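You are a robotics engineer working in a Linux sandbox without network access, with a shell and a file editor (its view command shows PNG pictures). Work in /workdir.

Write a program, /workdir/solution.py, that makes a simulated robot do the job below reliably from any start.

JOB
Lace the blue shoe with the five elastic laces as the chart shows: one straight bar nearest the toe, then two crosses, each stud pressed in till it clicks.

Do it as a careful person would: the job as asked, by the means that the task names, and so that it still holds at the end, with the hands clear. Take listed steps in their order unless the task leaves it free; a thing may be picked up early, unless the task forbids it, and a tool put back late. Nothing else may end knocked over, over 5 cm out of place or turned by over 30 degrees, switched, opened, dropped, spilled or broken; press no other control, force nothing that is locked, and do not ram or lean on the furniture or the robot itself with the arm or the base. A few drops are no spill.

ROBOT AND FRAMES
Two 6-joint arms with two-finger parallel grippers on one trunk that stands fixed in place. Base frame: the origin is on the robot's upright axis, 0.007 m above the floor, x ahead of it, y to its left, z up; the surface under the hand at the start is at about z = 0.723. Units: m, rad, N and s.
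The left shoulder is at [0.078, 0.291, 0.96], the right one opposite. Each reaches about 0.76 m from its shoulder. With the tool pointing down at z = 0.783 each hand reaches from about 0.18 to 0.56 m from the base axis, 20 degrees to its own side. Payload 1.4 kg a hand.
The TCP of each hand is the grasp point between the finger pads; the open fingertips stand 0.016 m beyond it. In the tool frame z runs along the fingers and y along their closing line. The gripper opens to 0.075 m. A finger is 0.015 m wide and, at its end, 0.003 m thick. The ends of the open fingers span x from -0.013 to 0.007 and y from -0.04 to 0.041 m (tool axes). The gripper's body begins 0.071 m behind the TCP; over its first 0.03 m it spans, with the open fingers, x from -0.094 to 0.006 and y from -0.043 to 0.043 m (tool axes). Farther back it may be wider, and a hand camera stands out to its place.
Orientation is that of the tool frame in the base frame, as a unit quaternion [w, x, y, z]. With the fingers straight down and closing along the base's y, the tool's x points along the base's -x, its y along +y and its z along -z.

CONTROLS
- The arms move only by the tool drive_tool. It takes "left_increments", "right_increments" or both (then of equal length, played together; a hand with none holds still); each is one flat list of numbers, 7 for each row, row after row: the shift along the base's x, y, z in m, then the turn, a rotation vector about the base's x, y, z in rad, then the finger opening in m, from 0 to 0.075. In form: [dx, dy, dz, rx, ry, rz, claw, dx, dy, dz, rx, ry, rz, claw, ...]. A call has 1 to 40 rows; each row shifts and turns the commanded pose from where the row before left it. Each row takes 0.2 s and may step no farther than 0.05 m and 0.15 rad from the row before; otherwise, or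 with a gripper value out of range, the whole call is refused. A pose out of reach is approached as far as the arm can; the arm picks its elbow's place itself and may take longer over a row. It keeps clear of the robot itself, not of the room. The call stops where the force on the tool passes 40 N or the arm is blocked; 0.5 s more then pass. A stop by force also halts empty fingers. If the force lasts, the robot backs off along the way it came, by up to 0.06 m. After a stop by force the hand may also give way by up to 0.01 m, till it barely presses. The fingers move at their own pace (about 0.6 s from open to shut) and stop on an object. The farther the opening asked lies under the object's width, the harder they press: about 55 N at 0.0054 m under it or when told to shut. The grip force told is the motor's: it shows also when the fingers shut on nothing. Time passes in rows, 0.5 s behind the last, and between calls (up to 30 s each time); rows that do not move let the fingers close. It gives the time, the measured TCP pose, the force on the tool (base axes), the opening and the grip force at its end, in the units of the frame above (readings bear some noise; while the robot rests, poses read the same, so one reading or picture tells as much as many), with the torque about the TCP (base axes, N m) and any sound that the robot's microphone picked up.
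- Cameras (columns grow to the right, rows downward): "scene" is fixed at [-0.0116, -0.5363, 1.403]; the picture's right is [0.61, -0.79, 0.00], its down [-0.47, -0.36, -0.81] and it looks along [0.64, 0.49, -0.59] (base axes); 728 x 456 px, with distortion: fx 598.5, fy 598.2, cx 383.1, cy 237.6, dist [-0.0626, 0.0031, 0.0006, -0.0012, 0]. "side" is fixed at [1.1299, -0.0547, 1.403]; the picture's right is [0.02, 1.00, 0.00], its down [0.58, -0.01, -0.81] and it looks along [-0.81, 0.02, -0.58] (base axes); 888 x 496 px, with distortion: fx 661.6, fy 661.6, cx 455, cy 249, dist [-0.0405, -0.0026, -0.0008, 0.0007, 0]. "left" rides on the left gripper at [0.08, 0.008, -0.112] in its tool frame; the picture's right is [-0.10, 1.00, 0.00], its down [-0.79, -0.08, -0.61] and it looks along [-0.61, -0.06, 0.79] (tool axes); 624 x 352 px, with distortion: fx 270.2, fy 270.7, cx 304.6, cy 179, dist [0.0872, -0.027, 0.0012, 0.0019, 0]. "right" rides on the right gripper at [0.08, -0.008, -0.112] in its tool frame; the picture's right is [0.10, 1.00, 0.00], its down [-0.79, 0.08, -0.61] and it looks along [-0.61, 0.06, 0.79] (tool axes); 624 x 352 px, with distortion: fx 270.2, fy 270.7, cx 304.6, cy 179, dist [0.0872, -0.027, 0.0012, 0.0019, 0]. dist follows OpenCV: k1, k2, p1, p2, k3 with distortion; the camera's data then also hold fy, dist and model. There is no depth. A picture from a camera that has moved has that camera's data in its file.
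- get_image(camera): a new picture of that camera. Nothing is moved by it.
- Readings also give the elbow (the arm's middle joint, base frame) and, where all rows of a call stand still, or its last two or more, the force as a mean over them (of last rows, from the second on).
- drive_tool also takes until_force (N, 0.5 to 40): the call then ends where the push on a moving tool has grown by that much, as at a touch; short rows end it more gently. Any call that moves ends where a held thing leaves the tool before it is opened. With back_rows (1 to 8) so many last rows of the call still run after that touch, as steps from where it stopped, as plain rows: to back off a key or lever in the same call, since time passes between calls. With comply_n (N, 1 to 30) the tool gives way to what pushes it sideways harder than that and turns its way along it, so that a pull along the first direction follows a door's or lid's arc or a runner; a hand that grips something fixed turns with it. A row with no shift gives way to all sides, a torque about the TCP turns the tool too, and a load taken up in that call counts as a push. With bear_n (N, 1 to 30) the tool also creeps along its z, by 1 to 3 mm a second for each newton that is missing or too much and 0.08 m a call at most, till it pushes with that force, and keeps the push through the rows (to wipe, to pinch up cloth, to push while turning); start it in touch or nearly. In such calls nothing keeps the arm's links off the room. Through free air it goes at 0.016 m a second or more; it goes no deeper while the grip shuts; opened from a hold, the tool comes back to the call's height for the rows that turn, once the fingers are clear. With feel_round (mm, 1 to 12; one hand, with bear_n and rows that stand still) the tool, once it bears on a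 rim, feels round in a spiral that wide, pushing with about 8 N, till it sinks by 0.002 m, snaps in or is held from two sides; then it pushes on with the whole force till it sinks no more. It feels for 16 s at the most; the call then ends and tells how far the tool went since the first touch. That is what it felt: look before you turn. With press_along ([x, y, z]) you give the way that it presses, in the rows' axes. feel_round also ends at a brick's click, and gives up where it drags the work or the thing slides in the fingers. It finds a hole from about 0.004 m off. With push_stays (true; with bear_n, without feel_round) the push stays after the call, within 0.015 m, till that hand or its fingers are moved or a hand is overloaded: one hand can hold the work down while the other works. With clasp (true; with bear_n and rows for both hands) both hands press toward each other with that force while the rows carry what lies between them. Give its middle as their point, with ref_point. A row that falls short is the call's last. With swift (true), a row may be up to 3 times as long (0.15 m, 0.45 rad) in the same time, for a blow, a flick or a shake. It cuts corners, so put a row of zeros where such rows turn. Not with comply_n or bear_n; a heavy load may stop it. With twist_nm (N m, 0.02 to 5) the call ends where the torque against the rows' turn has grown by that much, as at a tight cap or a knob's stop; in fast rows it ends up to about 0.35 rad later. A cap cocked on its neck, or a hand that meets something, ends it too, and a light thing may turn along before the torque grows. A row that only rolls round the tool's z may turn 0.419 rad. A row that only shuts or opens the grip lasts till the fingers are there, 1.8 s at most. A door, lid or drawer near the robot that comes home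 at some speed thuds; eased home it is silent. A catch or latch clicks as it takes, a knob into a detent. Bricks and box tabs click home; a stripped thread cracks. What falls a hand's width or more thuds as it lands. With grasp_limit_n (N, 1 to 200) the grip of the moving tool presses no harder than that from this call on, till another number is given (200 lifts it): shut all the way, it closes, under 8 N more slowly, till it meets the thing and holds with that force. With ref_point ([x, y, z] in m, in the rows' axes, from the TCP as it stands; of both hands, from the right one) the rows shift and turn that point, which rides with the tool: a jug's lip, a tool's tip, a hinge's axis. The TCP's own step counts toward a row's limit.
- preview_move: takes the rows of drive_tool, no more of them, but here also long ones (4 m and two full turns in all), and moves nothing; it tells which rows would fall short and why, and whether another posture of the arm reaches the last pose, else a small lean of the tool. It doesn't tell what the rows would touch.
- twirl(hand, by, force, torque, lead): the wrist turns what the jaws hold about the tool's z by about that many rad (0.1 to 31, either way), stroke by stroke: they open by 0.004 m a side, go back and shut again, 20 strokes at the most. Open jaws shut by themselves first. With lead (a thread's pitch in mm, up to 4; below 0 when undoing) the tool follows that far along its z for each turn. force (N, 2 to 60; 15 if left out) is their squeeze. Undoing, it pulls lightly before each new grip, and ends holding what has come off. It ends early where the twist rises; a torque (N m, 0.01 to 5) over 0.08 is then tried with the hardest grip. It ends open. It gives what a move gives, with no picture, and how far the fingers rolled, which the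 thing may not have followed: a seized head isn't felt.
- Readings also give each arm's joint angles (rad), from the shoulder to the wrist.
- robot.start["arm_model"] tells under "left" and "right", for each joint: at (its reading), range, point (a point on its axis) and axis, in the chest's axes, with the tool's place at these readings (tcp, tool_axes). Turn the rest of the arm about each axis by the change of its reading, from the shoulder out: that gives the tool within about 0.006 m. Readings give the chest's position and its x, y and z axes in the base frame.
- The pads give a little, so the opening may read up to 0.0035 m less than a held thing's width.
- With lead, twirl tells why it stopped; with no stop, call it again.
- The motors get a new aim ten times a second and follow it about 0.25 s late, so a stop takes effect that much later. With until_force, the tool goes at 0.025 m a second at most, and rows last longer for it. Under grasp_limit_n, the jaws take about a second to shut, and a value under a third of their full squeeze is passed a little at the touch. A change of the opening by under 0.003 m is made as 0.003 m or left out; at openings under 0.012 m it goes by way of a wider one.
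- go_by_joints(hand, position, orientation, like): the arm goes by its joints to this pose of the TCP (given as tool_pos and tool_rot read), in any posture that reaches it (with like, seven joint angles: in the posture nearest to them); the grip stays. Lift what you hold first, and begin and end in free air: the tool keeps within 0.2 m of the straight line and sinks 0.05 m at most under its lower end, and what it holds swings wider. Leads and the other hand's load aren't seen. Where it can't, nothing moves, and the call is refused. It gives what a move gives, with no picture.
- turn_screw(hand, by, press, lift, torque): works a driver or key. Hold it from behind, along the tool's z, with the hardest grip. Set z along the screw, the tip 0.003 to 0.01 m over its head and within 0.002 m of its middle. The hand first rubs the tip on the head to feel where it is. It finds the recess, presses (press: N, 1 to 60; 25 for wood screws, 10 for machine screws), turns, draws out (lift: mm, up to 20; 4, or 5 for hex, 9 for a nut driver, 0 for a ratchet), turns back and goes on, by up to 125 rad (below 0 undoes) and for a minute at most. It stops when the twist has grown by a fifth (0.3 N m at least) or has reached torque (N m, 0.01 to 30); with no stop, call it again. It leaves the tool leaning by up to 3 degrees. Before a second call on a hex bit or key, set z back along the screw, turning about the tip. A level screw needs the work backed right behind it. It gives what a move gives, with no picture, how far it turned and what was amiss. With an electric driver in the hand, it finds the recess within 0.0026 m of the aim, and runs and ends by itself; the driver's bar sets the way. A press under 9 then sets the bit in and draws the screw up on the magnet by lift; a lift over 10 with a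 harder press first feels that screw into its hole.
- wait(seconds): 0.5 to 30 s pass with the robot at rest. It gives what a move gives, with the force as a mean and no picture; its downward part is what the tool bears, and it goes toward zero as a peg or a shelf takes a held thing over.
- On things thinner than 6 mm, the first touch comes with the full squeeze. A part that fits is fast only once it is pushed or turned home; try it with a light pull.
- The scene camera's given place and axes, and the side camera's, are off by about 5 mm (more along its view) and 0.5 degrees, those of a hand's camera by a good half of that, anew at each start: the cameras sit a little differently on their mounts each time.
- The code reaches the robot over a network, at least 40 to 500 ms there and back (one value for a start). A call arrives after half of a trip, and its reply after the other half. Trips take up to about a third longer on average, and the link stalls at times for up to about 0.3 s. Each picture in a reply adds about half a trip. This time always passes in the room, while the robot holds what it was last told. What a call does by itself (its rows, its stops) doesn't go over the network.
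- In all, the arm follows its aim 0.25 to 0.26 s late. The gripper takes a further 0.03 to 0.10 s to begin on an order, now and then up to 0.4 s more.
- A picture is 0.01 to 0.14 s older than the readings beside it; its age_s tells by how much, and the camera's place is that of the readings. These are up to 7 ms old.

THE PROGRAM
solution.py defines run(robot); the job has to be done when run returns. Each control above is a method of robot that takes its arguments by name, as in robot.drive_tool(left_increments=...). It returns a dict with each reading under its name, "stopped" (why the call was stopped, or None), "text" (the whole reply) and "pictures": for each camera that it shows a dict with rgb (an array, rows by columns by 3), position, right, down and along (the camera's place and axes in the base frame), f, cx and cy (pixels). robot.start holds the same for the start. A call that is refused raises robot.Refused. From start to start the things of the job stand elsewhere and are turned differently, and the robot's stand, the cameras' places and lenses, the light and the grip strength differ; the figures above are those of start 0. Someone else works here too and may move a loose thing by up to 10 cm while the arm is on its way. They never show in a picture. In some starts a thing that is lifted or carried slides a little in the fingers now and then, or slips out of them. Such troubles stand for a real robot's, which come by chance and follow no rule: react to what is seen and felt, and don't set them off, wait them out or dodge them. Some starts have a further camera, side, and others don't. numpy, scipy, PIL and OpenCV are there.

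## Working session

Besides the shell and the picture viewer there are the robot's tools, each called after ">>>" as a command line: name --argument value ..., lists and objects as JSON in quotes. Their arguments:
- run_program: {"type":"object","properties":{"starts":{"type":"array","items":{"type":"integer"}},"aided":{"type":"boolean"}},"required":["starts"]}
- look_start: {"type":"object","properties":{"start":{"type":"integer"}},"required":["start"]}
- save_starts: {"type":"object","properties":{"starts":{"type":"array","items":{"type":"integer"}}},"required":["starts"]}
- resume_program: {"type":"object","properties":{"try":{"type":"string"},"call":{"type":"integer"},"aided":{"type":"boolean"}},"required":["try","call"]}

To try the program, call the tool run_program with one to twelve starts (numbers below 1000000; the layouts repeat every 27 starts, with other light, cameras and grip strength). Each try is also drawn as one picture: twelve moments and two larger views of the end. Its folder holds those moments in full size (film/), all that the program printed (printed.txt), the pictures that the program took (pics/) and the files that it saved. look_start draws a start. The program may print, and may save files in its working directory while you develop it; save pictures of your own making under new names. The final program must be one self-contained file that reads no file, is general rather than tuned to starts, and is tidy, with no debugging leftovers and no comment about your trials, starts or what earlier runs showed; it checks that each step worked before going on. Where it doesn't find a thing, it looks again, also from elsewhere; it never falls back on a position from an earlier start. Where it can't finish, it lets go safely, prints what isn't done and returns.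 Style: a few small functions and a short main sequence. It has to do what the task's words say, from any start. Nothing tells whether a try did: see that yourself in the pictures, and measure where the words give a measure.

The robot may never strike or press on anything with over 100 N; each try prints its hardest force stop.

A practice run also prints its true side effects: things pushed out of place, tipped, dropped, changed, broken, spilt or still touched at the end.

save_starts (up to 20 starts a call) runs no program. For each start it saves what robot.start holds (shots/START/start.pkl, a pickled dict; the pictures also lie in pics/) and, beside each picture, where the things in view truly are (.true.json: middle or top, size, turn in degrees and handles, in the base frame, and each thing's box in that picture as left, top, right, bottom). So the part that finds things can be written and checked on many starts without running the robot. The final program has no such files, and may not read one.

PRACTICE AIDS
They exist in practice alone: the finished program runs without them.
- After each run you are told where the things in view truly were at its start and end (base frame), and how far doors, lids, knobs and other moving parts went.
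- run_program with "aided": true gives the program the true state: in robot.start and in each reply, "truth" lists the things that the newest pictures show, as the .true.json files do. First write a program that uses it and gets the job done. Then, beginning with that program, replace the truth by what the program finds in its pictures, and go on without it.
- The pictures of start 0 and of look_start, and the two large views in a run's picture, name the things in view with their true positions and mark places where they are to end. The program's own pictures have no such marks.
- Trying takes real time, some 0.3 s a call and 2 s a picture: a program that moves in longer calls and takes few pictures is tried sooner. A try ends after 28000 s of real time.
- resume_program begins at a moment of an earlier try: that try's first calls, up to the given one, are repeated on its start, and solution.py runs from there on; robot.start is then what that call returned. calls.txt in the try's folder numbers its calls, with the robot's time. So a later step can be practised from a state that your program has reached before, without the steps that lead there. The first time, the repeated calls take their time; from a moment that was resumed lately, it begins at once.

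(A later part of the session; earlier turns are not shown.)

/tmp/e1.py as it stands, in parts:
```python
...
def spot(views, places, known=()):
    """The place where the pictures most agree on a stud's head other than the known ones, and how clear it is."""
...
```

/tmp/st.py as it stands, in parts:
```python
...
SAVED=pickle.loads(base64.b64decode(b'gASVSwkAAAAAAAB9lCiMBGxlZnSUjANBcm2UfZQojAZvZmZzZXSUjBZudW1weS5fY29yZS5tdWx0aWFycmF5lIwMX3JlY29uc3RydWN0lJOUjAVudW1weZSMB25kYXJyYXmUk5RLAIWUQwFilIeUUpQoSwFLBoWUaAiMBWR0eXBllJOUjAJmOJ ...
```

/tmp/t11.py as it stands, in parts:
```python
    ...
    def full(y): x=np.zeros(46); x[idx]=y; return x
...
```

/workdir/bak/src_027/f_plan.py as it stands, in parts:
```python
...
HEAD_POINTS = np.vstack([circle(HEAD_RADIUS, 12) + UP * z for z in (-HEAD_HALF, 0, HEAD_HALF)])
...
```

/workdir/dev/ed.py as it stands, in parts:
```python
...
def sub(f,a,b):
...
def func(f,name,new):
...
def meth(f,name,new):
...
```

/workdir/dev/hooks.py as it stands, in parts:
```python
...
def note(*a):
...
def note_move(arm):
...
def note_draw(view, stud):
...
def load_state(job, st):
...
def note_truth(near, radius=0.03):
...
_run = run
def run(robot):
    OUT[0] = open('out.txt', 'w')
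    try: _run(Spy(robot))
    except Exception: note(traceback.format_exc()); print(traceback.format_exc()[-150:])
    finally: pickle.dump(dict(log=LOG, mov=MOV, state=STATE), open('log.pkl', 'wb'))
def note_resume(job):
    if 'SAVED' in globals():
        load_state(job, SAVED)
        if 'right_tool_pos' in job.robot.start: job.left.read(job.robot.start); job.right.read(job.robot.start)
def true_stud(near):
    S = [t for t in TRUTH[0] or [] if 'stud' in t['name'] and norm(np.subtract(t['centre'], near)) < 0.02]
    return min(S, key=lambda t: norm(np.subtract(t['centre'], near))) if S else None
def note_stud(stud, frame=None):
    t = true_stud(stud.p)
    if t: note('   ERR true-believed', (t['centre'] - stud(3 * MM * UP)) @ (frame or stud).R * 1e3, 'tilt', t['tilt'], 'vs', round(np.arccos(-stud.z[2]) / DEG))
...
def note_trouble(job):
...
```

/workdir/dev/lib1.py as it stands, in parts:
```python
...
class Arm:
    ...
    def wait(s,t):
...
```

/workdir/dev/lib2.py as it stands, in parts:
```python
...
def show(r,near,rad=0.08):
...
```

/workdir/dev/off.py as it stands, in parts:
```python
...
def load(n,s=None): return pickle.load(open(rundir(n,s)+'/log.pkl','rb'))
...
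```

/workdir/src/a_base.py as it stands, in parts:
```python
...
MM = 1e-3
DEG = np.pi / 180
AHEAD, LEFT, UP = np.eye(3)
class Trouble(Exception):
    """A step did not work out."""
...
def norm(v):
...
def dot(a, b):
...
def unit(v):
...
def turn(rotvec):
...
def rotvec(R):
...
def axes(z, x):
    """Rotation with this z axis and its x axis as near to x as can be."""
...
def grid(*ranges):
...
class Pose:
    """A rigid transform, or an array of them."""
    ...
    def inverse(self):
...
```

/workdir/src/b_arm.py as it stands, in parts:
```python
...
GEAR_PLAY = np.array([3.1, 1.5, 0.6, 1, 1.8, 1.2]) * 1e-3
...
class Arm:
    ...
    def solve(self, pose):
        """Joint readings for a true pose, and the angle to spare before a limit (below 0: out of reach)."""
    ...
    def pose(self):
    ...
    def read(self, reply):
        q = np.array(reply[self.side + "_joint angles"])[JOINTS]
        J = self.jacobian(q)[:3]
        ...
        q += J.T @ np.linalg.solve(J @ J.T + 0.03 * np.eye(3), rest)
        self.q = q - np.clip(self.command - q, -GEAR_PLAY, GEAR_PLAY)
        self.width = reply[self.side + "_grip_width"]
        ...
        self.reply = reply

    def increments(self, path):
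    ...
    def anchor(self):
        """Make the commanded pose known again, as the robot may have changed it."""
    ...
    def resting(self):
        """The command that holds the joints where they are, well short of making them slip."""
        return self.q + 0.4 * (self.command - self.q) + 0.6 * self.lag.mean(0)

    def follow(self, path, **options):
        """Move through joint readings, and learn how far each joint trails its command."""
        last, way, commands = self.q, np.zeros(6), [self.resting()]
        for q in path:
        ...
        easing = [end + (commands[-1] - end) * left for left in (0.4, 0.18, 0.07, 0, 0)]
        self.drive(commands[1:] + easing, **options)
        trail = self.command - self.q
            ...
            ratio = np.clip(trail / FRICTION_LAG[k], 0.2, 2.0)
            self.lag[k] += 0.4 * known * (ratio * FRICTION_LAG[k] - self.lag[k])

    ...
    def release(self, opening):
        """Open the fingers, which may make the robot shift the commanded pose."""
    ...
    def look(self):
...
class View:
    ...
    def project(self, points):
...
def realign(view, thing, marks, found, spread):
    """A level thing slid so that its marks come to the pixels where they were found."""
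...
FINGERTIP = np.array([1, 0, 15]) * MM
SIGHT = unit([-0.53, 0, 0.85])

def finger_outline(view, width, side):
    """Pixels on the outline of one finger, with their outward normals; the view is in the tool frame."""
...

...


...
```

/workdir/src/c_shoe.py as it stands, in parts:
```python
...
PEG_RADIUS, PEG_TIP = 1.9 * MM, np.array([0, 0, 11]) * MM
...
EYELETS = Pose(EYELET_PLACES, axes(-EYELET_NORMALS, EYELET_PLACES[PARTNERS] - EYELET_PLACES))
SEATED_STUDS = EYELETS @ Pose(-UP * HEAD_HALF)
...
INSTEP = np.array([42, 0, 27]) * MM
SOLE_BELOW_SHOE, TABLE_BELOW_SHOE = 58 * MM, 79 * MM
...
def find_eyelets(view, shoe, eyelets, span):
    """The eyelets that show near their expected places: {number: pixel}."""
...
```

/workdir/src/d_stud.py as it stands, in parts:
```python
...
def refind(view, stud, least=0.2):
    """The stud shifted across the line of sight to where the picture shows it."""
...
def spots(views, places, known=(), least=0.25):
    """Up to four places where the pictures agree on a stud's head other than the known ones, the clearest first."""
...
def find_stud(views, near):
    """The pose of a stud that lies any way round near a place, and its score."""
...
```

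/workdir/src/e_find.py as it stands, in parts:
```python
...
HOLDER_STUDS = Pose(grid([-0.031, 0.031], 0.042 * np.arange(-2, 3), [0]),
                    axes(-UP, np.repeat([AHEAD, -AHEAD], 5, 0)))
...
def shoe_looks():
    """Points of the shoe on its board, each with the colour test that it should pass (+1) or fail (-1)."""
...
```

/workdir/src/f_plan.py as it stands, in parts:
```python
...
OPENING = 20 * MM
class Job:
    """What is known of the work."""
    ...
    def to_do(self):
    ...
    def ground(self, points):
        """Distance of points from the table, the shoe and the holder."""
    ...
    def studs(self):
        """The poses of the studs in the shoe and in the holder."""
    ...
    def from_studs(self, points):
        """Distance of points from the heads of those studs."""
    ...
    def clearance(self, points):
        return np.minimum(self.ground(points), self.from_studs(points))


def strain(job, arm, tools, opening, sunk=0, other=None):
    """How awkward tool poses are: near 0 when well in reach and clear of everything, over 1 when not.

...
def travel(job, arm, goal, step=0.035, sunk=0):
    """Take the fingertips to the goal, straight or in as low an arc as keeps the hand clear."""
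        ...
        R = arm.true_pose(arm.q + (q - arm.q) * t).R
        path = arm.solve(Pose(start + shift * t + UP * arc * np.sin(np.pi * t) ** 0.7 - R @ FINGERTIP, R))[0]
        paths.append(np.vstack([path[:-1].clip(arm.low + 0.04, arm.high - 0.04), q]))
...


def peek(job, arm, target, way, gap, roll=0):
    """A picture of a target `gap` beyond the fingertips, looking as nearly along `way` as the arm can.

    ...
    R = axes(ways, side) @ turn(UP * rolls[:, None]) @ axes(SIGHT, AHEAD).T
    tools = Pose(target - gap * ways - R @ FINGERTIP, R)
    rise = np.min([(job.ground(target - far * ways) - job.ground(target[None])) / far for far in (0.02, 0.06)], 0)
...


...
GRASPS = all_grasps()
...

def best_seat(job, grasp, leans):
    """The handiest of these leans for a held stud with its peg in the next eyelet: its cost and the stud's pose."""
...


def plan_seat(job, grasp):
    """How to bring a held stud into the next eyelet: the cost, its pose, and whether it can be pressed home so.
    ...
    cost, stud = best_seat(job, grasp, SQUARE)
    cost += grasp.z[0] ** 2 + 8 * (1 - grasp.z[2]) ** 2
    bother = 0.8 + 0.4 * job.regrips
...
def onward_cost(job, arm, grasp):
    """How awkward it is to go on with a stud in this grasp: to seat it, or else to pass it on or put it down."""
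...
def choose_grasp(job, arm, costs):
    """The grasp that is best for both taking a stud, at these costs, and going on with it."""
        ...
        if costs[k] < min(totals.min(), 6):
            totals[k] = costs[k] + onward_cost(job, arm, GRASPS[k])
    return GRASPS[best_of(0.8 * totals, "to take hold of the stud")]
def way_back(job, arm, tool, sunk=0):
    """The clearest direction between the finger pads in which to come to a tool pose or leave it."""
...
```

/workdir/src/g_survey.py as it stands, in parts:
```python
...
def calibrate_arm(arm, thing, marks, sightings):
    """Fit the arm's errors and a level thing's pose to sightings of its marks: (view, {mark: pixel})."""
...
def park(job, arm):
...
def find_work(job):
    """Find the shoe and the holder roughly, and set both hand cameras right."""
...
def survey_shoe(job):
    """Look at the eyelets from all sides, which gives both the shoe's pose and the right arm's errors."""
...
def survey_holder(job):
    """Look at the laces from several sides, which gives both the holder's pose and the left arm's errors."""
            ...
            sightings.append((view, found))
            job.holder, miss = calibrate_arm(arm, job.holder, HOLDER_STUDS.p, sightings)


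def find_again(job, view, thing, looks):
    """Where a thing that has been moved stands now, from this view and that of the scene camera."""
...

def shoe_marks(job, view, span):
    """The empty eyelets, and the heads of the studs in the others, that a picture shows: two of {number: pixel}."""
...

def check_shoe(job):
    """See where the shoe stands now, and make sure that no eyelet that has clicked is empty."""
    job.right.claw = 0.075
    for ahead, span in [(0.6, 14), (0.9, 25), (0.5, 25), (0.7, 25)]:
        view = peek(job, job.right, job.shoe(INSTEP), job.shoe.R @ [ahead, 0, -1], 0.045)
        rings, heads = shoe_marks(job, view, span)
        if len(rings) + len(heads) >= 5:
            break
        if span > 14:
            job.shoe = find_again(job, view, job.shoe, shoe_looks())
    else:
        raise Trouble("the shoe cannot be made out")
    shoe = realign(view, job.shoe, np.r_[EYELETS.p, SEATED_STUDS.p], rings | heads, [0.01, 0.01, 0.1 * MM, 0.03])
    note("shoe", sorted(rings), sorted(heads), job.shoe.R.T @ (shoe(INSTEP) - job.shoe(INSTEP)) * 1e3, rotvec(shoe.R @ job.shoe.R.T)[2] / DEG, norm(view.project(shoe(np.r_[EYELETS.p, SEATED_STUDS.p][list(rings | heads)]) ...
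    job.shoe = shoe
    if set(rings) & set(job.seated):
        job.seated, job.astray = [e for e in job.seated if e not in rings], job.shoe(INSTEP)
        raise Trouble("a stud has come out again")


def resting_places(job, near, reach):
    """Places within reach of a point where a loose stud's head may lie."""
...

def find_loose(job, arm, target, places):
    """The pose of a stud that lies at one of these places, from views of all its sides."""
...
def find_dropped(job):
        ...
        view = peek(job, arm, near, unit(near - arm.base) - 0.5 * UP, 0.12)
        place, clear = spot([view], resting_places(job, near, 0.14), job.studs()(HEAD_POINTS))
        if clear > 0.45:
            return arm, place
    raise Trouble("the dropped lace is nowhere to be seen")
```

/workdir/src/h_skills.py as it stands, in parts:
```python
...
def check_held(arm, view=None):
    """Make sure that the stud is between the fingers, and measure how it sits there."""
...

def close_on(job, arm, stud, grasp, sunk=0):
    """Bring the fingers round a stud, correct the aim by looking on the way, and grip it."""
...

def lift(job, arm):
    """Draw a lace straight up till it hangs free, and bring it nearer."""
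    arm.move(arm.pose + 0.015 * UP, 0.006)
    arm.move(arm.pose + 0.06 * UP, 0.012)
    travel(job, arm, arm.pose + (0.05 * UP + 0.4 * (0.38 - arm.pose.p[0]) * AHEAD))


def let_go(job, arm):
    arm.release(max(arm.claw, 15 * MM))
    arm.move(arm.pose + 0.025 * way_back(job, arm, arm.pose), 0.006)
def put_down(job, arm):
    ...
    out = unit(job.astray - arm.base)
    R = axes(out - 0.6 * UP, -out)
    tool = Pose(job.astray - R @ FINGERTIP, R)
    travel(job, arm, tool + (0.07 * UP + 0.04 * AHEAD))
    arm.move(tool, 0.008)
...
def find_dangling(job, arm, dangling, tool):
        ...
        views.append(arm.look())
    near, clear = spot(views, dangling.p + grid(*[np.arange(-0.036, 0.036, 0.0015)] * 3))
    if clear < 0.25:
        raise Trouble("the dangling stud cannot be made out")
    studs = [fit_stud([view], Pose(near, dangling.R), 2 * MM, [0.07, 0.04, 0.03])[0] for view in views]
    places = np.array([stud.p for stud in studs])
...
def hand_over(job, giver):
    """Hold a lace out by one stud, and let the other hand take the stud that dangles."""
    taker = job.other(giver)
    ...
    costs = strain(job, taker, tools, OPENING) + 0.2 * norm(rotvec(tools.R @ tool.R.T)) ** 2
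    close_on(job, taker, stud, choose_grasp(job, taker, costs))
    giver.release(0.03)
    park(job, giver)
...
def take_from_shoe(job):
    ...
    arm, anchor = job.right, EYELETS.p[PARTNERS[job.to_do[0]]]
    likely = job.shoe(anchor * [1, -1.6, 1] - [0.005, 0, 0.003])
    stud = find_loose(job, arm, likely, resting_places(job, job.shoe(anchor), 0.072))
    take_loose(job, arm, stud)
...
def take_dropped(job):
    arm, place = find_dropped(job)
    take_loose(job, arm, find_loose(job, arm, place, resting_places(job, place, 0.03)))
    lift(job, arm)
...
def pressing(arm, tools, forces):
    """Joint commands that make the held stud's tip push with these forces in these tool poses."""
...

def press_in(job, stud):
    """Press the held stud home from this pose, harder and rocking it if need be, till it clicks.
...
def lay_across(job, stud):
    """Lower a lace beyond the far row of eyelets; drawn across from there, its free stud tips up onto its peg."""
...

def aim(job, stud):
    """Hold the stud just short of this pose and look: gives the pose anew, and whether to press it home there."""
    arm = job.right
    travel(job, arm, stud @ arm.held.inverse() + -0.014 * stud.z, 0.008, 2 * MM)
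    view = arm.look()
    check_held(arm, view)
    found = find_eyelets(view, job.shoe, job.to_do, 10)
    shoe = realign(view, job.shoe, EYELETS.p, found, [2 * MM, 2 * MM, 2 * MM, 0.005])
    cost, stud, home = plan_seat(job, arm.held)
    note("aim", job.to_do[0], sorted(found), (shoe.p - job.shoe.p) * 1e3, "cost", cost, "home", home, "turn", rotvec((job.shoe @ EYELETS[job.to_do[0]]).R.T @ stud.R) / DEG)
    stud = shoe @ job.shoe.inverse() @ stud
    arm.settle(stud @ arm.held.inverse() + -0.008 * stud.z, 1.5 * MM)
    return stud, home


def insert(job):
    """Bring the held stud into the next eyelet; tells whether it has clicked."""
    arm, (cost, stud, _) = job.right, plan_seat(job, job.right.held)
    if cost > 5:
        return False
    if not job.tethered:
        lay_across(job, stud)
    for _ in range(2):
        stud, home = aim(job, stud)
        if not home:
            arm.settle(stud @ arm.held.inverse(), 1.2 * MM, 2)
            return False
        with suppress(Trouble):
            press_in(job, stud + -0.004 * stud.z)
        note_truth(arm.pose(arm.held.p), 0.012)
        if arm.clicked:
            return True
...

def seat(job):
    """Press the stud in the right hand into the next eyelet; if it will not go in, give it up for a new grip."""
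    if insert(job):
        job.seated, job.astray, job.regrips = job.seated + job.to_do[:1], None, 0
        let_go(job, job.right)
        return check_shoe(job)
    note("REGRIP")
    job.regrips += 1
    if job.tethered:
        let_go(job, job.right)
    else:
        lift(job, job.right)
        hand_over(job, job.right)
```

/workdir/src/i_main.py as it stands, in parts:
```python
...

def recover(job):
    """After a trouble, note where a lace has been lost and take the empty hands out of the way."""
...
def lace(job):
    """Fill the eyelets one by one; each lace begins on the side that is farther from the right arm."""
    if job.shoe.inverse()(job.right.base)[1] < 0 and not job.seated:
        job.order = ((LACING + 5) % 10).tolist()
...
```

>>> resume_program --try "034_start36" --call 99 --aided true

```text
start 36: the program ran to its end; ended at 666 s after 248 calls; force stops 0; side effects: none; picture: runs/036_start36/film.png
truly, at the start (base frame, m): orange elastic lace middle [0.591, 0.048, 0.754]; lace stud middle [0.561, 0.056, 0.754], turned -105.0 degrees; lace stud middle [0.621, 0.04, 0.754], turned 75.0 degrees; orange elastic lace middle [0.58, 0.008, 0.754]; lace stud middle [0.55, 0.016, 0.754], turned -105.0 degrees; lace stud middle [0.61, 0.0, 0.754], turned 75.0 degrees; orange elastic lace middle [0.569, -0.033, 0.754]; lace stud middle [0.539, -0.025, 0.754], turned -105.0 degrees; lace stud middle [0.599, -0.041, 0.754], turned 75.0 degrees; orange elastic lace middle [0.559, -0.073, 0.754]; lace stud middle [0.529, -0.065, 0.754], turned -105.0 degrees; lace stud middle [0.588, -0.081, 0.754], turned 75.0 degrees; orange elastic lace middle [0.548, -0.114, 0.754]; lace stud middle [0.518, -0.106, 0.754], turned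 -105.0 degrees; lace stud middle [0.578, -0.122, 0.754], turned 75.0 degrees; blue shoe tongue middle [0.481, -0.408, 0.838], turned to -6.5 degrees (shut -43.0, open 0.0)
truly, at the end (base frame, m): orange elastic lace middle [0.431, -0.398, 0.83]; lace stud middle [0.416, -0.424, 0.826], turned -20.0 degrees; lace stud middle [0.445, -0.371, 0.832], turned 164.0 degrees; orange elastic lace middle [0.58, 0.008, 0.755]; lace stud middle [0.55, 0.016, 0.754], turned -105.0 degrees; lace stud middle [0.61, 0.0, 0.754], turned 75.0 degrees; orange elastic lace middle [0.569, -0.033, 0.755]; lace stud middle [0.539, -0.025, 0.754], turned -105.0 degrees; lace stud middle [0.599, -0.041, 0.754], turned 75.0 degrees; orange elastic lace middle [0.559, -0.073, 0.755]; lace stud middle [0.529, -0.065, 0.754], turned -105.0 degrees; lace stud middle [0.588, -0.081, 0.754], turned 75.0 degrees; orange elastic lace middle [0.548, -0.114, 0.755]; lace stud middle [0.518, -0.106, 0.754], turned -105.0 degrees; lace stud middle [0.578, -0.122, 0.754], turned 75.0 degrees; blue shoe tongue middle [0.481, -0.408, 0.838], turned to -6.5 degrees (shut -43.0, open 0.0)
truly, parts that move: blue shoe tongue turns from -43 (shut) to 0 (open) degrees: -6.5 at the start, -6.5 to -6.5 on the way, -6.5 at the end
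```

```bash
cd /workdir && cat > /tmp/t9.py <<'E'
import pickle,sys,glob,numpy as np
np.set_printoptions(precision=1,suppress=True,linewidth=200)
res=pickle.load(open(glob.glob(f'runs/{int(sys.argv[1]):03d}_*')[0]+'/res.pkl','rb'))
for m in range(3):
    R=[r for r in res if r[0]==m]
    print(m,' | '.join(' '.join('%.1f'%x for x in np.linalg.norm(r[1],axis=1)*1e3) for r in R))
    print('   final rms',np.sqrt(np.mean([r[1][-1]**2 for r in R],0))*1e3,'tries',np.mean([len(r[1]) for r in R]),'rot',np.sqrt(np.mean([r[3]**2 for r in R]))*57)
S=np.array([s for r in res for s in r[2]])*1e3
for j in range(6):
    w,g=S[:,0,j],S[:,1,j]; m=abs(w)>1; e=((g-w)*np.sign(w))[m]
    print(j,'still',(~m).sum(),np.sqrt((g[~m]**2).mean()).round(1),'moved',m.sum(),e.mean().round(1),e.std().round(1))
E
python /tmp/t9.py 36
```

```text
0 3.1 0.8 1.1 1.2 0.7 | 0.7 | 2.8 0.5 | 2.4 0.4 | 1.8 0.6 | 0.8 | 2.5 2.2 0.8 0.4 | 0.4 | 0.7 | 3.4 5.8 1.5 0.7 | 2.0 0.6 | 1.4 0.2 | 0.8 1.7 1.1 1.0 2.9 | 1.2 0.7 | 1.5 2.0 0.8 0.7 | 0.3 | 0.8 1.3 1.3 0.7 | 2.0 0.9 1.6 2.6 1.2 | 0.9 0.6 | 1.4 1.5 1.4 1.5 0.3
   final rms [0.7 0.3 0.4] tries 2.75 rot 0.1445341853329149
1 2.9 0.7 | 2.3 1.7 0.6 | 0.9 0.6 | 1.3 1.1 1.4 0.8 1.0 | 1.5 1.3 1.3 0.3 | 4.5 1.5 0.8 | 1.4 1.2 0.7 | 1.8 1.0 0.8 | 3.0 0.6 | 0.5 | 1.2 0.9 2.2 1.2 0.6 | 2.1 1.2 0.9 2.6 1.7 | 1.5 0.5 | 4.8 0.5 | 1.5 0.8 1.9 1.0 0.7 | 2.8 2.5 0.7 | 2.8 2.8 2.1 3.1 0.9 | 3.8 1.0 0.8 | 1.4 0.6 | 1.8 0.7
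   final rms [0.4 0.5 0.4] tries 3.1 rot 0.5186974623986129
2 1.3 1.1 1.6 0.6 | 1.3 0.4 | 2.2 2.8 1.3 1.0 0.6 | 1.8 1.6 0.9 0.6 | 3.3 0.7 | 3.0 1.2 1.7 1.2 1.6 | 1.0 1.4 1.1 0.6 | 1.3 1.4 1.6 1.1 1.1 | 1.9 1.6 1.4 0.7 | 2.8 1.0 2.2 1.7 0.7 | 1.8 1.0 0.5 | 3.1 1.5 1.3 1.2 0.7 | 0.3 | 2.8 2.0 1.0 1.2 1.6 | 2.1 1.3 0.5 | 1.8 0.5 | 1.6 1.2 0.9 1.7 1.4 | 0.9 0.6 | 1.1 0.7 | 2.4 0.6
   final rms [0.5 0.5 0.4] tries 3.5 rot 0.5250872648853645
0 still 64 1.8 moved 28 -0.4 1.9
1 still 70 1.4 moved 22 -0.1 3.1
2 still 92 1.3 moved 0 nan nan
3 still 65 1.5 moved 27 -0.6 3.3
4 still 57 1.6 moved 35 -0.8 2.9
5 still 26 1.4 moved 66 -0.7 2.4/tmp/t9.py:11: RuntimeWarning: Mean of empty slice.
  print(j,'still',(~m).sum(),np.sqrt((g[~m]**2).mean()).round(1),'moved',m.sum(),e.mean().round(1),e.std().round(1))
numpy/_core/_methods.py:144: RuntimeWarning: invalid value encountered in scalar divide
  ret = ret.dtype.type(ret / rcount)
numpy/_core/_methods.py:222: RuntimeWarning: Degrees of freedom <= 0 for slice
  ret = _var(a, axis=axis, dtype=dtype, out=out, ddof=ddof,
numpy/_core/_methods.py:180: RuntimeWarning: invalid value encountered in divide
  arrmean = um.true_divide(arrmean, div, out=arrmean,
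numpy/_core/_methods.py:214: RuntimeWarning: invalid value encountered in scalar divide
  ret = ret.dtype.type(ret / rcount)
```

```bash
cd /workdir && python - <<'E'
exec(open('dev/ed.py').read())
sub('b_arm.py',"return self.q + 0.4 * (self.command - self.q) + 0.6 * self.lag.mean(0)","return self.q + np.clip(self.command - self.q, *(0.5 * self.lag[::-1]))")
sub('b_arm.py',"np.clip(self.command - q, -GEAR_PLAY, GEAR_PLAY)","np.clip(3 * (self.command - q), -GEAR_PLAY, GEAR_PLAY)")
meth('b_arm.py','drive','''
    def drive(self, commands, claws=()):
        """Send joint commands, one a row, as the tool increments that they amount to."""
        path = [self.command]
        for q in np.clip(commands, self.low + 0.02, self.high - 0.02):
            eighths = self.increments(np.linspace(path[-1], q, 9))
            parts = int(8 * (norm(eighths.reshape(8, 2, 3)) / (0.045, 0.135)).max()) + 1
            path += list(np.linspace(path[-1], q, parts + 1)[1:])
        rows = np.c_[self.increments(path), np.full(len(path) - 1, self.claw)]
        rows[:len(claws), 6] = claws
        for first in range(0, len(rows), 40):
            reply = self.robot.drive_tool(**{self.side + "_increments": rows[first:first + 40].ravel().tolist()})
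            self.command = path[min(first + 40, len(rows))]
            self.read(reply)
            note_move(self)
            if reply["stopped"] or "out of reach" in reply["text"]:
                self.command = self.q
                self.anchor()
                raise Trouble(f"the {self.side} arm was stopped")
''')
sub('b_arm.py','''    def follow(self, path, **options):
        """Move through joint readings, and learn how far each joint trails its command."""''','''    def follow(self, path, free=True):
        """Move through joint readings; in free air, learn how far each joint trails its command."""''')
sub('b_arm.py',"self.drive(commands[1:] + easing, **options)","self.drive(commands[1:] + easing)")
sub('b_arm.py',"self.lag[k] += 0.4 * known *","self.lag[k] += 0.4 * free * known *")
meth('b_arm.py','line','')
meth('b_arm.py','move','''
    def move(self, goal, step, free=True):
        """Go to a pose with the fingertips in a straight line, easing in."""
        here = self.pose
        shift, spin = goal(FINGERTIP) - here(FINGERTIP), rotvec(goal.R @ here.R.T)
        count = int(1.25 * max(norm(shift) / step, norm(spin) / 0.125)) + 1
        t = np.interp(np.arange(1, count + 1) / count, [0, 0.6, 0.8, 1], [0, 0.74, 0.93, 1])[:, None]
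        path, spare = self.solve(pointing(here(FINGERTIP) + shift * t, turn(spin * t) @ here.R))
        if spare[-1] < 0:
            raise Trouble(f"the {self.side} hand cannot reach there")
        self.follow(path, free)
''')
meth('b_arm.py','settle','''
    def settle(self, goal, within):
        """Creep to a pose till the readings agree with it."""
        lag = self.lag.copy()
        for allowed in np.geomspace(within, 3 * MM, 8):
            self.move(goal, 0.008)
            note("settle", (goal.inverse() @ self.pose).p / MM, (self.q - self.solve(goal)[0]) * 1e3)
            if norm(self.pose.p - goal.p) < allowed:
                return
        self.lag = lag
        raise Trouble(f"something is in the way of the {self.side} hand")
''')
meth('b_arm.py','grip','''
    def grip(self):
        """Shut the fingers little by little."""
        claws, self.claw = np.arange(self.claw, 4 * MM, -4 * MM), 4 * MM
        self.drive([self.resting()] * (len(claws) + 3), claws)
''')
sub('b_arm.py','''def finger_outline(''','''def pointing(place, R):
    """The tool pose that has the fingertips at this place."""
    return Pose(place - R @ FINGERTIP, R)


def finger_outline(''')
sub('f_plan.py',"Pose(start + shift * t + UP * arc * np.sin(np.pi * t) ** 0.7 - R @ FINGERTIP, R)","pointing(start + shift * t + UP * arc * np.sin(np.pi * t) ** 0.7, R)")
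sub('f_plan.py',"Pose(target - gap * ways - R @ FINGERTIP, R)","pointing(target - gap * ways, R)")
sub('h_skills.py',"""    R = axes(out - 0.6 * UP, -out)
    tool = Pose(job.astray - R @ FINGERTIP, R)
""","""    tool = pointing(job.astray, axes(out - 0.6 * UP, -out))
""")
sub('f_plan.py','''def best_seat(''','''def flimsiness(grasp):
    """How much of a stud's head the fingers leave uncovered: 0 for a full grip, about 1 for a shallow one."""
    return np.maximum(dot(grasp.p - FINGERTIP, grasp.z) / MM - 0.7, 0) / 1.5


def best_seat(''')
sub('f_plan.py',"cost += grasp.z[0] ** 2 + 8 * (1 - grasp.z[2]) ** 2","cost += grasp.z[0] ** 2 + 8 * (1 - grasp.z[2]) ** 2 + 0.15 * flimsiness(grasp)")
sub('f_plan.py',"totals[k] = costs[k] + onward_cost(job, arm, GRASPS[k])","totals[k] = costs[k] + 0.1 * flimsiness(GRASPS[k]) + onward_cost(job, arm, GRASPS[k])")
func('g_survey.py','shoe_marks','''
def align_shoe(job, view, shoe, span):
    """The shoe slid to where a picture shows its empty eyelets and seated studs, and those of each that show."""
    rings, heads = find_eyelets(view, shoe, range(10), span), {}
    for e in set(job.seated) - set(rings):
        with suppress(Trouble):
            heads[10 + e] = view.project(refind(view, shoe @ SEATED_STUDS[e], 0.4).p)
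    marks = np.r_[EYELETS.p, SEATED_STUDS.p]
    return realign(view, shoe, marks, rings | heads, [0.01, 0.01, 0.1 * MM, 0.03]), rings, heads
''')
func('g_survey.py','check_shoe','''
def check_shoe(job):
    """See where the shoe stands now, and make sure that no eyelet that has clicked is empty."""
    job.right.claw = 0.075
    for ahead, span in [(0.6, 14), (0.9, 25), (0.5, 25), (0.7, 25)]:
        view = peek(job, job.right, job.shoe(INSTEP), job.shoe.R @ [ahead, 0, -1], 0.045)
        shoe, rings, heads = align_shoe(job, view, align_shoe(job, view, job.shoe, span)[0], 8)
        if len(rings) + len(heads) >= 6:
            break
        if span > 14:
            job.shoe = find_again(job, view, job.shoe, shoe_looks())
    else:
        raise Trouble("the shoe cannot be made out")
    note("shoe", sorted(rings), sorted(heads), job.shoe.R.T @ (shoe(INSTEP) - job.shoe(INSTEP)) * 1e3, rotvec(shoe.R @ job.shoe.R.T)[2] / DEG, norm(view.project(shoe(np.r_[EYELETS.p, SEATED_STUDS.p][list(rings | heads)])) - list((rings | heads).values())))
    job.shoe = shoe
    if set(rings) & set(job.seated):
        job.seated, job.astray = [e for e in job.seated if e not in rings], job.shoe(INSTEP)
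        raise Trouble("a stud has come out again")
''')
func('g_survey.py','find_loose','''
def find_loose(job, arm, targets, places):
    """The pose of a stud that lies at one of these places, from views of all its sides, aimed at each target in turn."""
    arm.claw = 0.075
    for target, tilt in zip(targets, (1, 0.7, 1.3)):
        views = [peek(job, arm, target, job.shoe.R @ [ahead, aside, -tilt], 0.035)
                 for ahead, aside in [(0.4, 0), (0.6, 1.3), (2, 0), (0.6, -1.3)]]
        for place in spots(views, places, job.studs()(HEAD_POINTS)):
            clear = [view for view in views if job.in_sight(view, place)]
            stud, score = find_stud(clear if len(clear) > 1 else views, place)
            note("loose", job.shoe.inverse()(stud.p) * 1e3, stud.z @ job.shoe.R, stud.x @ job.shoe.R, score)
            if score > 0.62 and job.from_studs(stud.p) > 4.5 * MM:
                note_loose(views, stud)
                return stud
    raise Trouble("the loose stud cannot be made out")
''')
sub('g_survey.py',"""        place, clear = spot([view], resting_places(job, near, 0.14), job.studs()(HEAD_POINTS))
        if clear > 0.45:
            return arm, place
""","""        found = spots([view], resting_places(job, near, 0.14), job.studs()(HEAD_POINTS), 0.45)
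        if found:
            return arm, found[0]
""")
sub('f_plan.py','''        return np.minimum(self.ground(points), self.from_studs(points))
''','''        return np.minimum(self.ground(points), self.from_studs(points))

    def in_sight(self, view, place):
        return self.clearance(place + np.outer(np.arange(0.008, 0.06, 0.002), unit(view.pose.p - place))).min() > -MM
''')
func('h_skills.py','close_on','''
def close_on(job, arm, stud, grasp, sunk=0, opening=OPENING):
    """Bring the fingers round a stud, correct the aim by looking on the way, and grip it."""
    arm.claw = opening
    back = way_back(job, arm, stud @ grasp.inverse(), sunk)
    note("grasp", grasp.p * 1e3, grasp.z, grasp.x)
    travel(job, arm, stud @ grasp.inverse() + 0.035 * back, sunk=sunk)
    for far, within in ((0.013, 3 * MM), (0.005, 1.8 * MM)):
        arm.settle(stud @ grasp.inverse() + far * back, within)
        stud = refind(arm.look(), stud)
    arm.settle(stud @ grasp.inverse(), 0.9 * MM)
    arm.held = arm.pose.inverse() @ stud
    arm.grip()
    check_held(arm)
''')
func('h_skills.py','lift','''
def lift(job, arm):
    """Draw a lace straight up till it hangs free, and bring it nearer; the hand leans only as its reach demands."""
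    out, leans = unit((arm.pose.p - arm.base) * [1, 1, 0]), np.linspace(-0.5, 0.5, 21)
    for shift in (0.015 * UP, 0.06 * UP, 0.05 * UP + 0.4 * (0.38 - arm.pose.p[0]) * AHEAD):
        tools = pointing(arm.pose(FINGERTIP) + shift, turn(np.outer(leans, np.cross(UP, out))) @ arm.pose.R)
        arm.move(tools[np.argmin(strain(job, arm, tools, arm.width, 3 * MM) + 3 * abs(leans))], norm(shift) / 4)
''')
sub('h_skills.py',"arm.release(max(arm.claw, 15 * MM))","arm.release(max(arm.claw, min(arm.width + 5 * MM, 15 * MM)))")
sub('h_skills.py',"""    near, clear = spot(views, dangling.p + grid(*[np.arange(-0.036, 0.036, 0.0015)] * 3))
    if clear < 0.25:
""","""    near = spots(views, dangling.p + grid(*[np.arange(-0.036, 0.036, 0.0015)] * 3))
    if not near:
""")
sub('h_skills.py',"Pose(near, dangling.R)","Pose(near[0], dangling.R)")
sub('h_skills.py',"""    close_on(job, taker, stud, choose_grasp(job, taker, costs))
""","""    grasp = choose_grasp(job, taker, costs)
    close_on(job, taker, stud, grasp + -2 * MM * grasp.x * LEFT, opening=25 * MM)
""")
sub('h_skills.py','''    """Hold a lace out by one stud, and let the other hand take the stud that dangles."""''','''    """Hold a lace out by one stud, and let the other hand take the stud that dangles, its lower finger first."""''')
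sub('h_skills.py',"""    likely = job.shoe(anchor * [1, -1.6, 1] - [0.005, 0, 0.003])
""","""    likely = job.shoe(anchor * [[1, -1.5, 1], [1, 0, 1], [1, 2, 0]])
""")
sub('h_skills.py',"find_loose(job, arm, place, resting_places","find_loose(job, arm, [place, place], resting_places")
func('h_skills.py','press_in','''
def press_in(job):
    """Press the held stud home from where it stands, harder and rocking it if need be; tells whether it has clicked.

    The push is aimed at the sole, so that it cannot tip the shoe.
    """
    arm = job.right
    stud, arm.clicked = arm.pose @ arm.held, False
    local = job.shoe.inverse() @ stud
    on_sole = local.p - local.z * (local.p[2] + SOLE_BELOW_SHOE) / local.z[2]
    way = unit(job.shoe(on_sole.clip([-1, -0.024, -1], [1, 0.024, 1])) - stud.p)
    stages = np.array([(0, 6), (0, 16), (0, 24), (0, 31), (0, 37), (0.12, 36), (-0.12, 36), (0.22, 36), (-0.22, 36)])
    with suppress(Trouble):
        for before, stage in zip(stages, stages[1:]):
            leans, forces = np.linspace(before, stage, 8).T[..., None]
            tools = Pose(stud(PEG_TIP), turn(leans * arm.pose.y) @ stud.R) @ Pose(-PEG_TIP) @ arm.held.inverse()
            arm.drive(pressing(arm, tools, forces * way))
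            gone = (stud.inverse() @ arm.pose @ arm.held)(PEG_TIP) - PEG_TIP
            note("pressed", stage, gone * 1e3)
            if arm.clicked or norm(gone - 5 * MM * UP) > 9 * MM:
                break
        arm.drive(np.linspace(arm.command, arm.q, 6)[1:])
    return arm.clicked
''')
func('h_skills.py','aim','''
def aim(job, stud):
    """Hold the stud short of this pose, where it leaves its eyelet in sight, and look: gives the eyelet's pose."""
    arm = job.right
    tool = stud @ arm.held.inverse() + -0.015 * stud.z
    aside = tool.R @ np.cross(SIGHT, LEFT)
    travel(job, arm, tool + np.clip(0.0135 + 0.02 * stud.z @ aside, 0, 0.013) * aside, 0.008, 2 * MM)
    view = arm.look()
    check_held(arm, view)
    found = find_eyelets(view, job.shoe, job.to_do, 10)
    shoe = realign(view, job.shoe, EYELETS.p, found, [2 * MM, 2 * MM, MM, 0.005])
    note("aim", job.to_do[0], sorted(found), (shoe.p - job.shoe.p) * 1e3, "cost", *np.insert(np.array(plan_seat(job, arm.held)[::2], object), 1, "home"), "turn", rotvec((job.shoe @ EYELETS[job.to_do[0]]).R.T @ stud.R) / DEG)
    return shoe @ EYELETS[job.to_do[0]]


def enter(arm, hole, R, slant):
    """Set the held stud's peg on the hole, again and again till the readings show it in the middle.

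    With a slant of 1 it comes along the camera's line of sight, the one way in which its place is unsure.
    """
    tool = Pose(hole(MM * UP), R) @ Pose(-PEG_TIP) @ arm.held.inverse()
    sight = tool.R @ SIGHT
    way = unit(hole.z + slant * (sight - hole.z * (sight @ hole.z)))
    for allowed in np.linspace(1.3, 2.5, 6) * MM:
        arm.settle(tool + -0.006 * way, 1.5 * MM)
        arm.move(tool + 0.006 * way, 0.002, free=False)
        off = arm.pose(FINGERTIP) - tool(FINGERTIP)
        note("entered", (off - way * (off @ way)) @ hole.R * 1e3, off @ way * 1e3)
        if norm(np.cross(off, way)) < allowed:
            break
''')
func('h_skills.py','insert','''
def insert(job):
    """Bring the held stud into the next eyelet; tells whether it has clicked."""
    cost, stud, home = plan_seat(job, job.right.held)
    if cost > 5:
        raise Trouble("the stud cannot be brought to its eyelet in this grip")
    if not job.tethered:
        lay_across(job, stud)
    enter(job.right, aim(job, stud), stud.R, 0.9 * home)
    return home and press_in(job)
''')
func('h_skills.py','seat','''
def seat(job):
    """Press the stud in the right hand into the next eyelet; if it will not go in, give it up for a new grip."""
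    job.regrips += 1
    try:
        if insert(job):
            job.seated, job.astray, job.regrips = job.seated + job.to_do[:1], None, 0
    except Trouble as trouble:
        print(f"Taking a new grip: {trouble}.")
        note_trouble(job)
    note_truth(job.right.pose(FINGERTIP), 0.012)
    if job.astray is None:
        let_go(job, job.right)
    else:
        check_held(job.right)
        lift(job, job.right)
        hand_over(job, job.right)
    check_shoe(job)
''')
E
cat >> dev/hooks.py <<'E'

def note_loose(views, stud):
    for view in views: note_draw(view, stud)
    note_stud(stud)
E
dev/mk.sh; python dev/lint.py; grep -n "arm.move(\|\.settle(" src/*.py
```

```text
UNDEFINED SAVED in note_resume
unused globals ['contextlib', 'time']
src/h_skills.py:27:        arm.settle(stud @ grasp.inverse() + far * back, within)
src/h_skills.py:29:    arm.settle(stud @ grasp.inverse(), 0.9 * MM)
src/h_skills.py:40:        arm.move(tools[np.argmin(strain(job, arm, tools, arm.width, 3 * MM) + 3 * abs(leans))], norm(shift) / 4)
src/h_skills.py:45:    arm.move(arm.pose + 0.025 * way_back(job, arm, arm.pose), 0.006)
src/h_skills.py:54:    arm.move(tool, 0.008)
src/h_skills.py:130:    arm.move(arm.pose + ways[np.argmax(job.clearance(stud.p + ways) + 0.5 * ways @ (UP - 0.5 * stud.z))], 0.005)
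src/h_skills.py:184:    arm.move(tool, 0.012)
src/h_skills.py:210:        arm.settle(tool + -0.006 * way, 1.5 * MM)
src/h_skills.py:211:        arm.move(tool + 0.006 * way, 0.002, free=False)
```

```bash
cd /workdir && python - <<'E'
exec(open('dev/ed.py').read())
meth('b_arm.py','grip','''
    def grip(self):
        """Shut the fingers little by little."""
        claws, self.claw = np.linspace(self.claw, 4 * MM, 5), 4 * MM
        self.drive([self.resting()] * 8, claws)
''')
sub('h_skills.py',"""    if job.astray is None:
        let_go(job, job.right)
    else:
        check_held(job.right)
        lift(job, job.right)
        hand_over(job, job.right)
""","""    if job.regrips and not job.tethered:
        check_held(job.right)
        lift(job, job.right)
        hand_over(job, job.right)
    else:
        let_go(job, job.right)
""")
func('i_main.py','recover','''
def withdraw(job):
    """Take the empty hands out of the way, and note where one of them has lost a lace."""
    for arm in (job.left, job.right):
        arm.read(job.robot.wait(seconds=0.5))
        if not arm.holding:
            if arm.held is not None and job.astray is not None:
                job.astray = arm.pose(FINGERTIP)
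            for step in (let_go, park):
                with suppress(Trouble, job.robot.Refused):
                    step(job, arm)


def give_up(job, trouble):
    print(f"Not done: {len(job.to_do)} of the 10 studs are not in the shoe, because {trouble}.")
    for arm in (job.left, job.right):
        with suppress(Trouble, job.robot.Refused):
            if arm.holding:
                (let_go if job.tethered else put_down)(job, arm)
''')
sub('i_main.py',"recover(job)","withdraw(job)")
sub('i_main.py',"except Trouble as trouble:","except (Trouble, job.robot.Refused) as trouble:")
func('i_main.py','run','''
def run(robot):
    job = Job(robot)
    note_resume(job)
    try:
        find_work(job)
        survey_holder(job)
        survey_shoe(job)
        lace(job)
        print("All ten studs have clicked home.")
    except (Trouble, robot.Refused) as trouble:
        give_up(job, trouble)
    withdraw(job)
''')
sub('g_survey.py',"""            job.holder, miss = calibrate_arm(arm, job.holder, HOLDER_STUDS.p, sightings)
""","""            job.holder, _ = calibrate_arm(arm, job.holder, HOLDER_STUDS.p, sightings)
    park(job, arm)
""")
sub('i_main.py'," < 0 and not job.seated:"," < 0:")
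s=open('dev/hooks.py').read()
s=s.replace("        load_state(job, SAVED)\n","        load_state(job, SAVED)\n        for k in ('find_work', 'survey_holder', 'survey_shoe'): globals()[k] = lambda job: None\n")
open('dev/hooks.py','w').write(s)
E
dev/mk.sh; python dev/lint.py; grep -h REFUSED runs/034_start37/out.txt | cut -c1-400
```

```text
UNDEFINED SAVED in note_resume
unused globals ['contextlib', 'time']
REFUSED go_by_joints it found no way there; nothing moved {'hand': 'left', 'position': [0.45010007769380933, 0.22343434904332665, 0.9683449444769195], 'like': [0.03678429126433108, 0.4002935534737666, 0.0, 1.414865705540286, 1.2427370827595325, 0.9426251039915947, -1.5238479328792225], 'orientation': [0.2382287819354194, 0.6776881347291985, 0.6662390315822004, -0.20027828714375812]}
```

>>> run_program --starts '[40]' --aided true

```text
start 40: the program ran to its end; ended at 1633 s after 694 calls; force stops 0; side effects: none; picture: runs/037_start40/film.png
truly, at the start (base frame, m): orange elastic lace middle [0.676, 0.137, 0.752]; lace stud middle [0.646, 0.145, 0.752], turned -106.0 degrees; lace stud middle [0.706, 0.128, 0.752], turned 74.0 degrees; orange elastic lace middle [0.665, 0.097, 0.752]; lace stud middle [0.635, 0.105, 0.752], turned -106.0 degrees; lace stud middle [0.694, 0.088, 0.752], turned 74.0 degrees; orange elastic lace middle [0.653, 0.056, 0.752]; lace stud middle [0.623, 0.065, 0.752], turned -106.0 degrees; lace stud middle [0.683, 0.048, 0.752], turned 74.0 degrees; orange elastic lace middle [0.641, 0.016, 0.752]; lace stud middle [0.612, 0.024, 0.752], turned -106.0 degrees; lace stud middle [0.671, 0.007, 0.752], turned 74.0 degrees; orange elastic lace middle [0.63, -0.025, 0.752]; lace stud middle [0.6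, -0.016, 0.752], turned -106.0 degrees; lace stud middle [0.659, -0.033, 0.752], turned 74.0 degrees; blue shoe tongue middle [0.519, -0.367, 0.836], turned to -6.5 degrees (shut -43.0, open 0.0)
truly, at the end (base frame, m): orange elastic lace middle [0.478, -0.342, 0.84]; lace stud middle [0.474, -0.362, 0.834], turned -55.0 degrees; lace stud middle [0.484, -0.319, 0.846], turned 159.0 degrees; orange elastic lace middle [0.501, -0.347, 0.849]; lace stud middle [0.489, -0.367, 0.842], turned -40.0 degrees; lace stud middle [0.512, -0.33, 0.862], turned 133.0 degrees; orange elastic lace middle [0.502, -0.349, 0.85]; lace stud middle [0.503, -0.373, 0.851], turned 5.0 degrees; lace stud middle [0.498, -0.324, 0.854], turned -175.0 degrees; orange elastic lace middle [0.408, -0.001, 0.751]; lace stud middle [0.43, -0.002, 0.741], turned 32.0 degrees; lace stud middle [0.385, 0.004, 0.741], turned -55.0 degrees; orange elastic lace middle [0.629, -0.024, 0.752]; lace stud middle [0.599, -0.016, 0.752], turned -106.0 degrees; lace stud middle [0.658, -0.033, 0.752], turned 74.0 degrees; blue shoe tongue middle [0.525, -0.352, 0.846], turned to -7.8 degrees (shut -43.0, open 0.0)
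truly, parts that move: blue shoe tongue turns from -43 (shut) to 0 (open) degrees: -6.5 at the start, -7.8 to -6.5 on the way, -7.8 at the end
Trying again: something is in the way of the right hand.
Trying again: the shoe cannot be made out.
Trying again: the loose stud cannot be made out.
Trying again: there is no room to take hold of the stud.
Trying again: there is no room to take hold of the stud.
Trying again: the loose stud cannot be made out.
_TROUBLES', 5): raise RuntimeError('enough')
                                                       ^^^^^^^^^^^^^^^^^^^^^^^^^^^^
RuntimeError: enough
```

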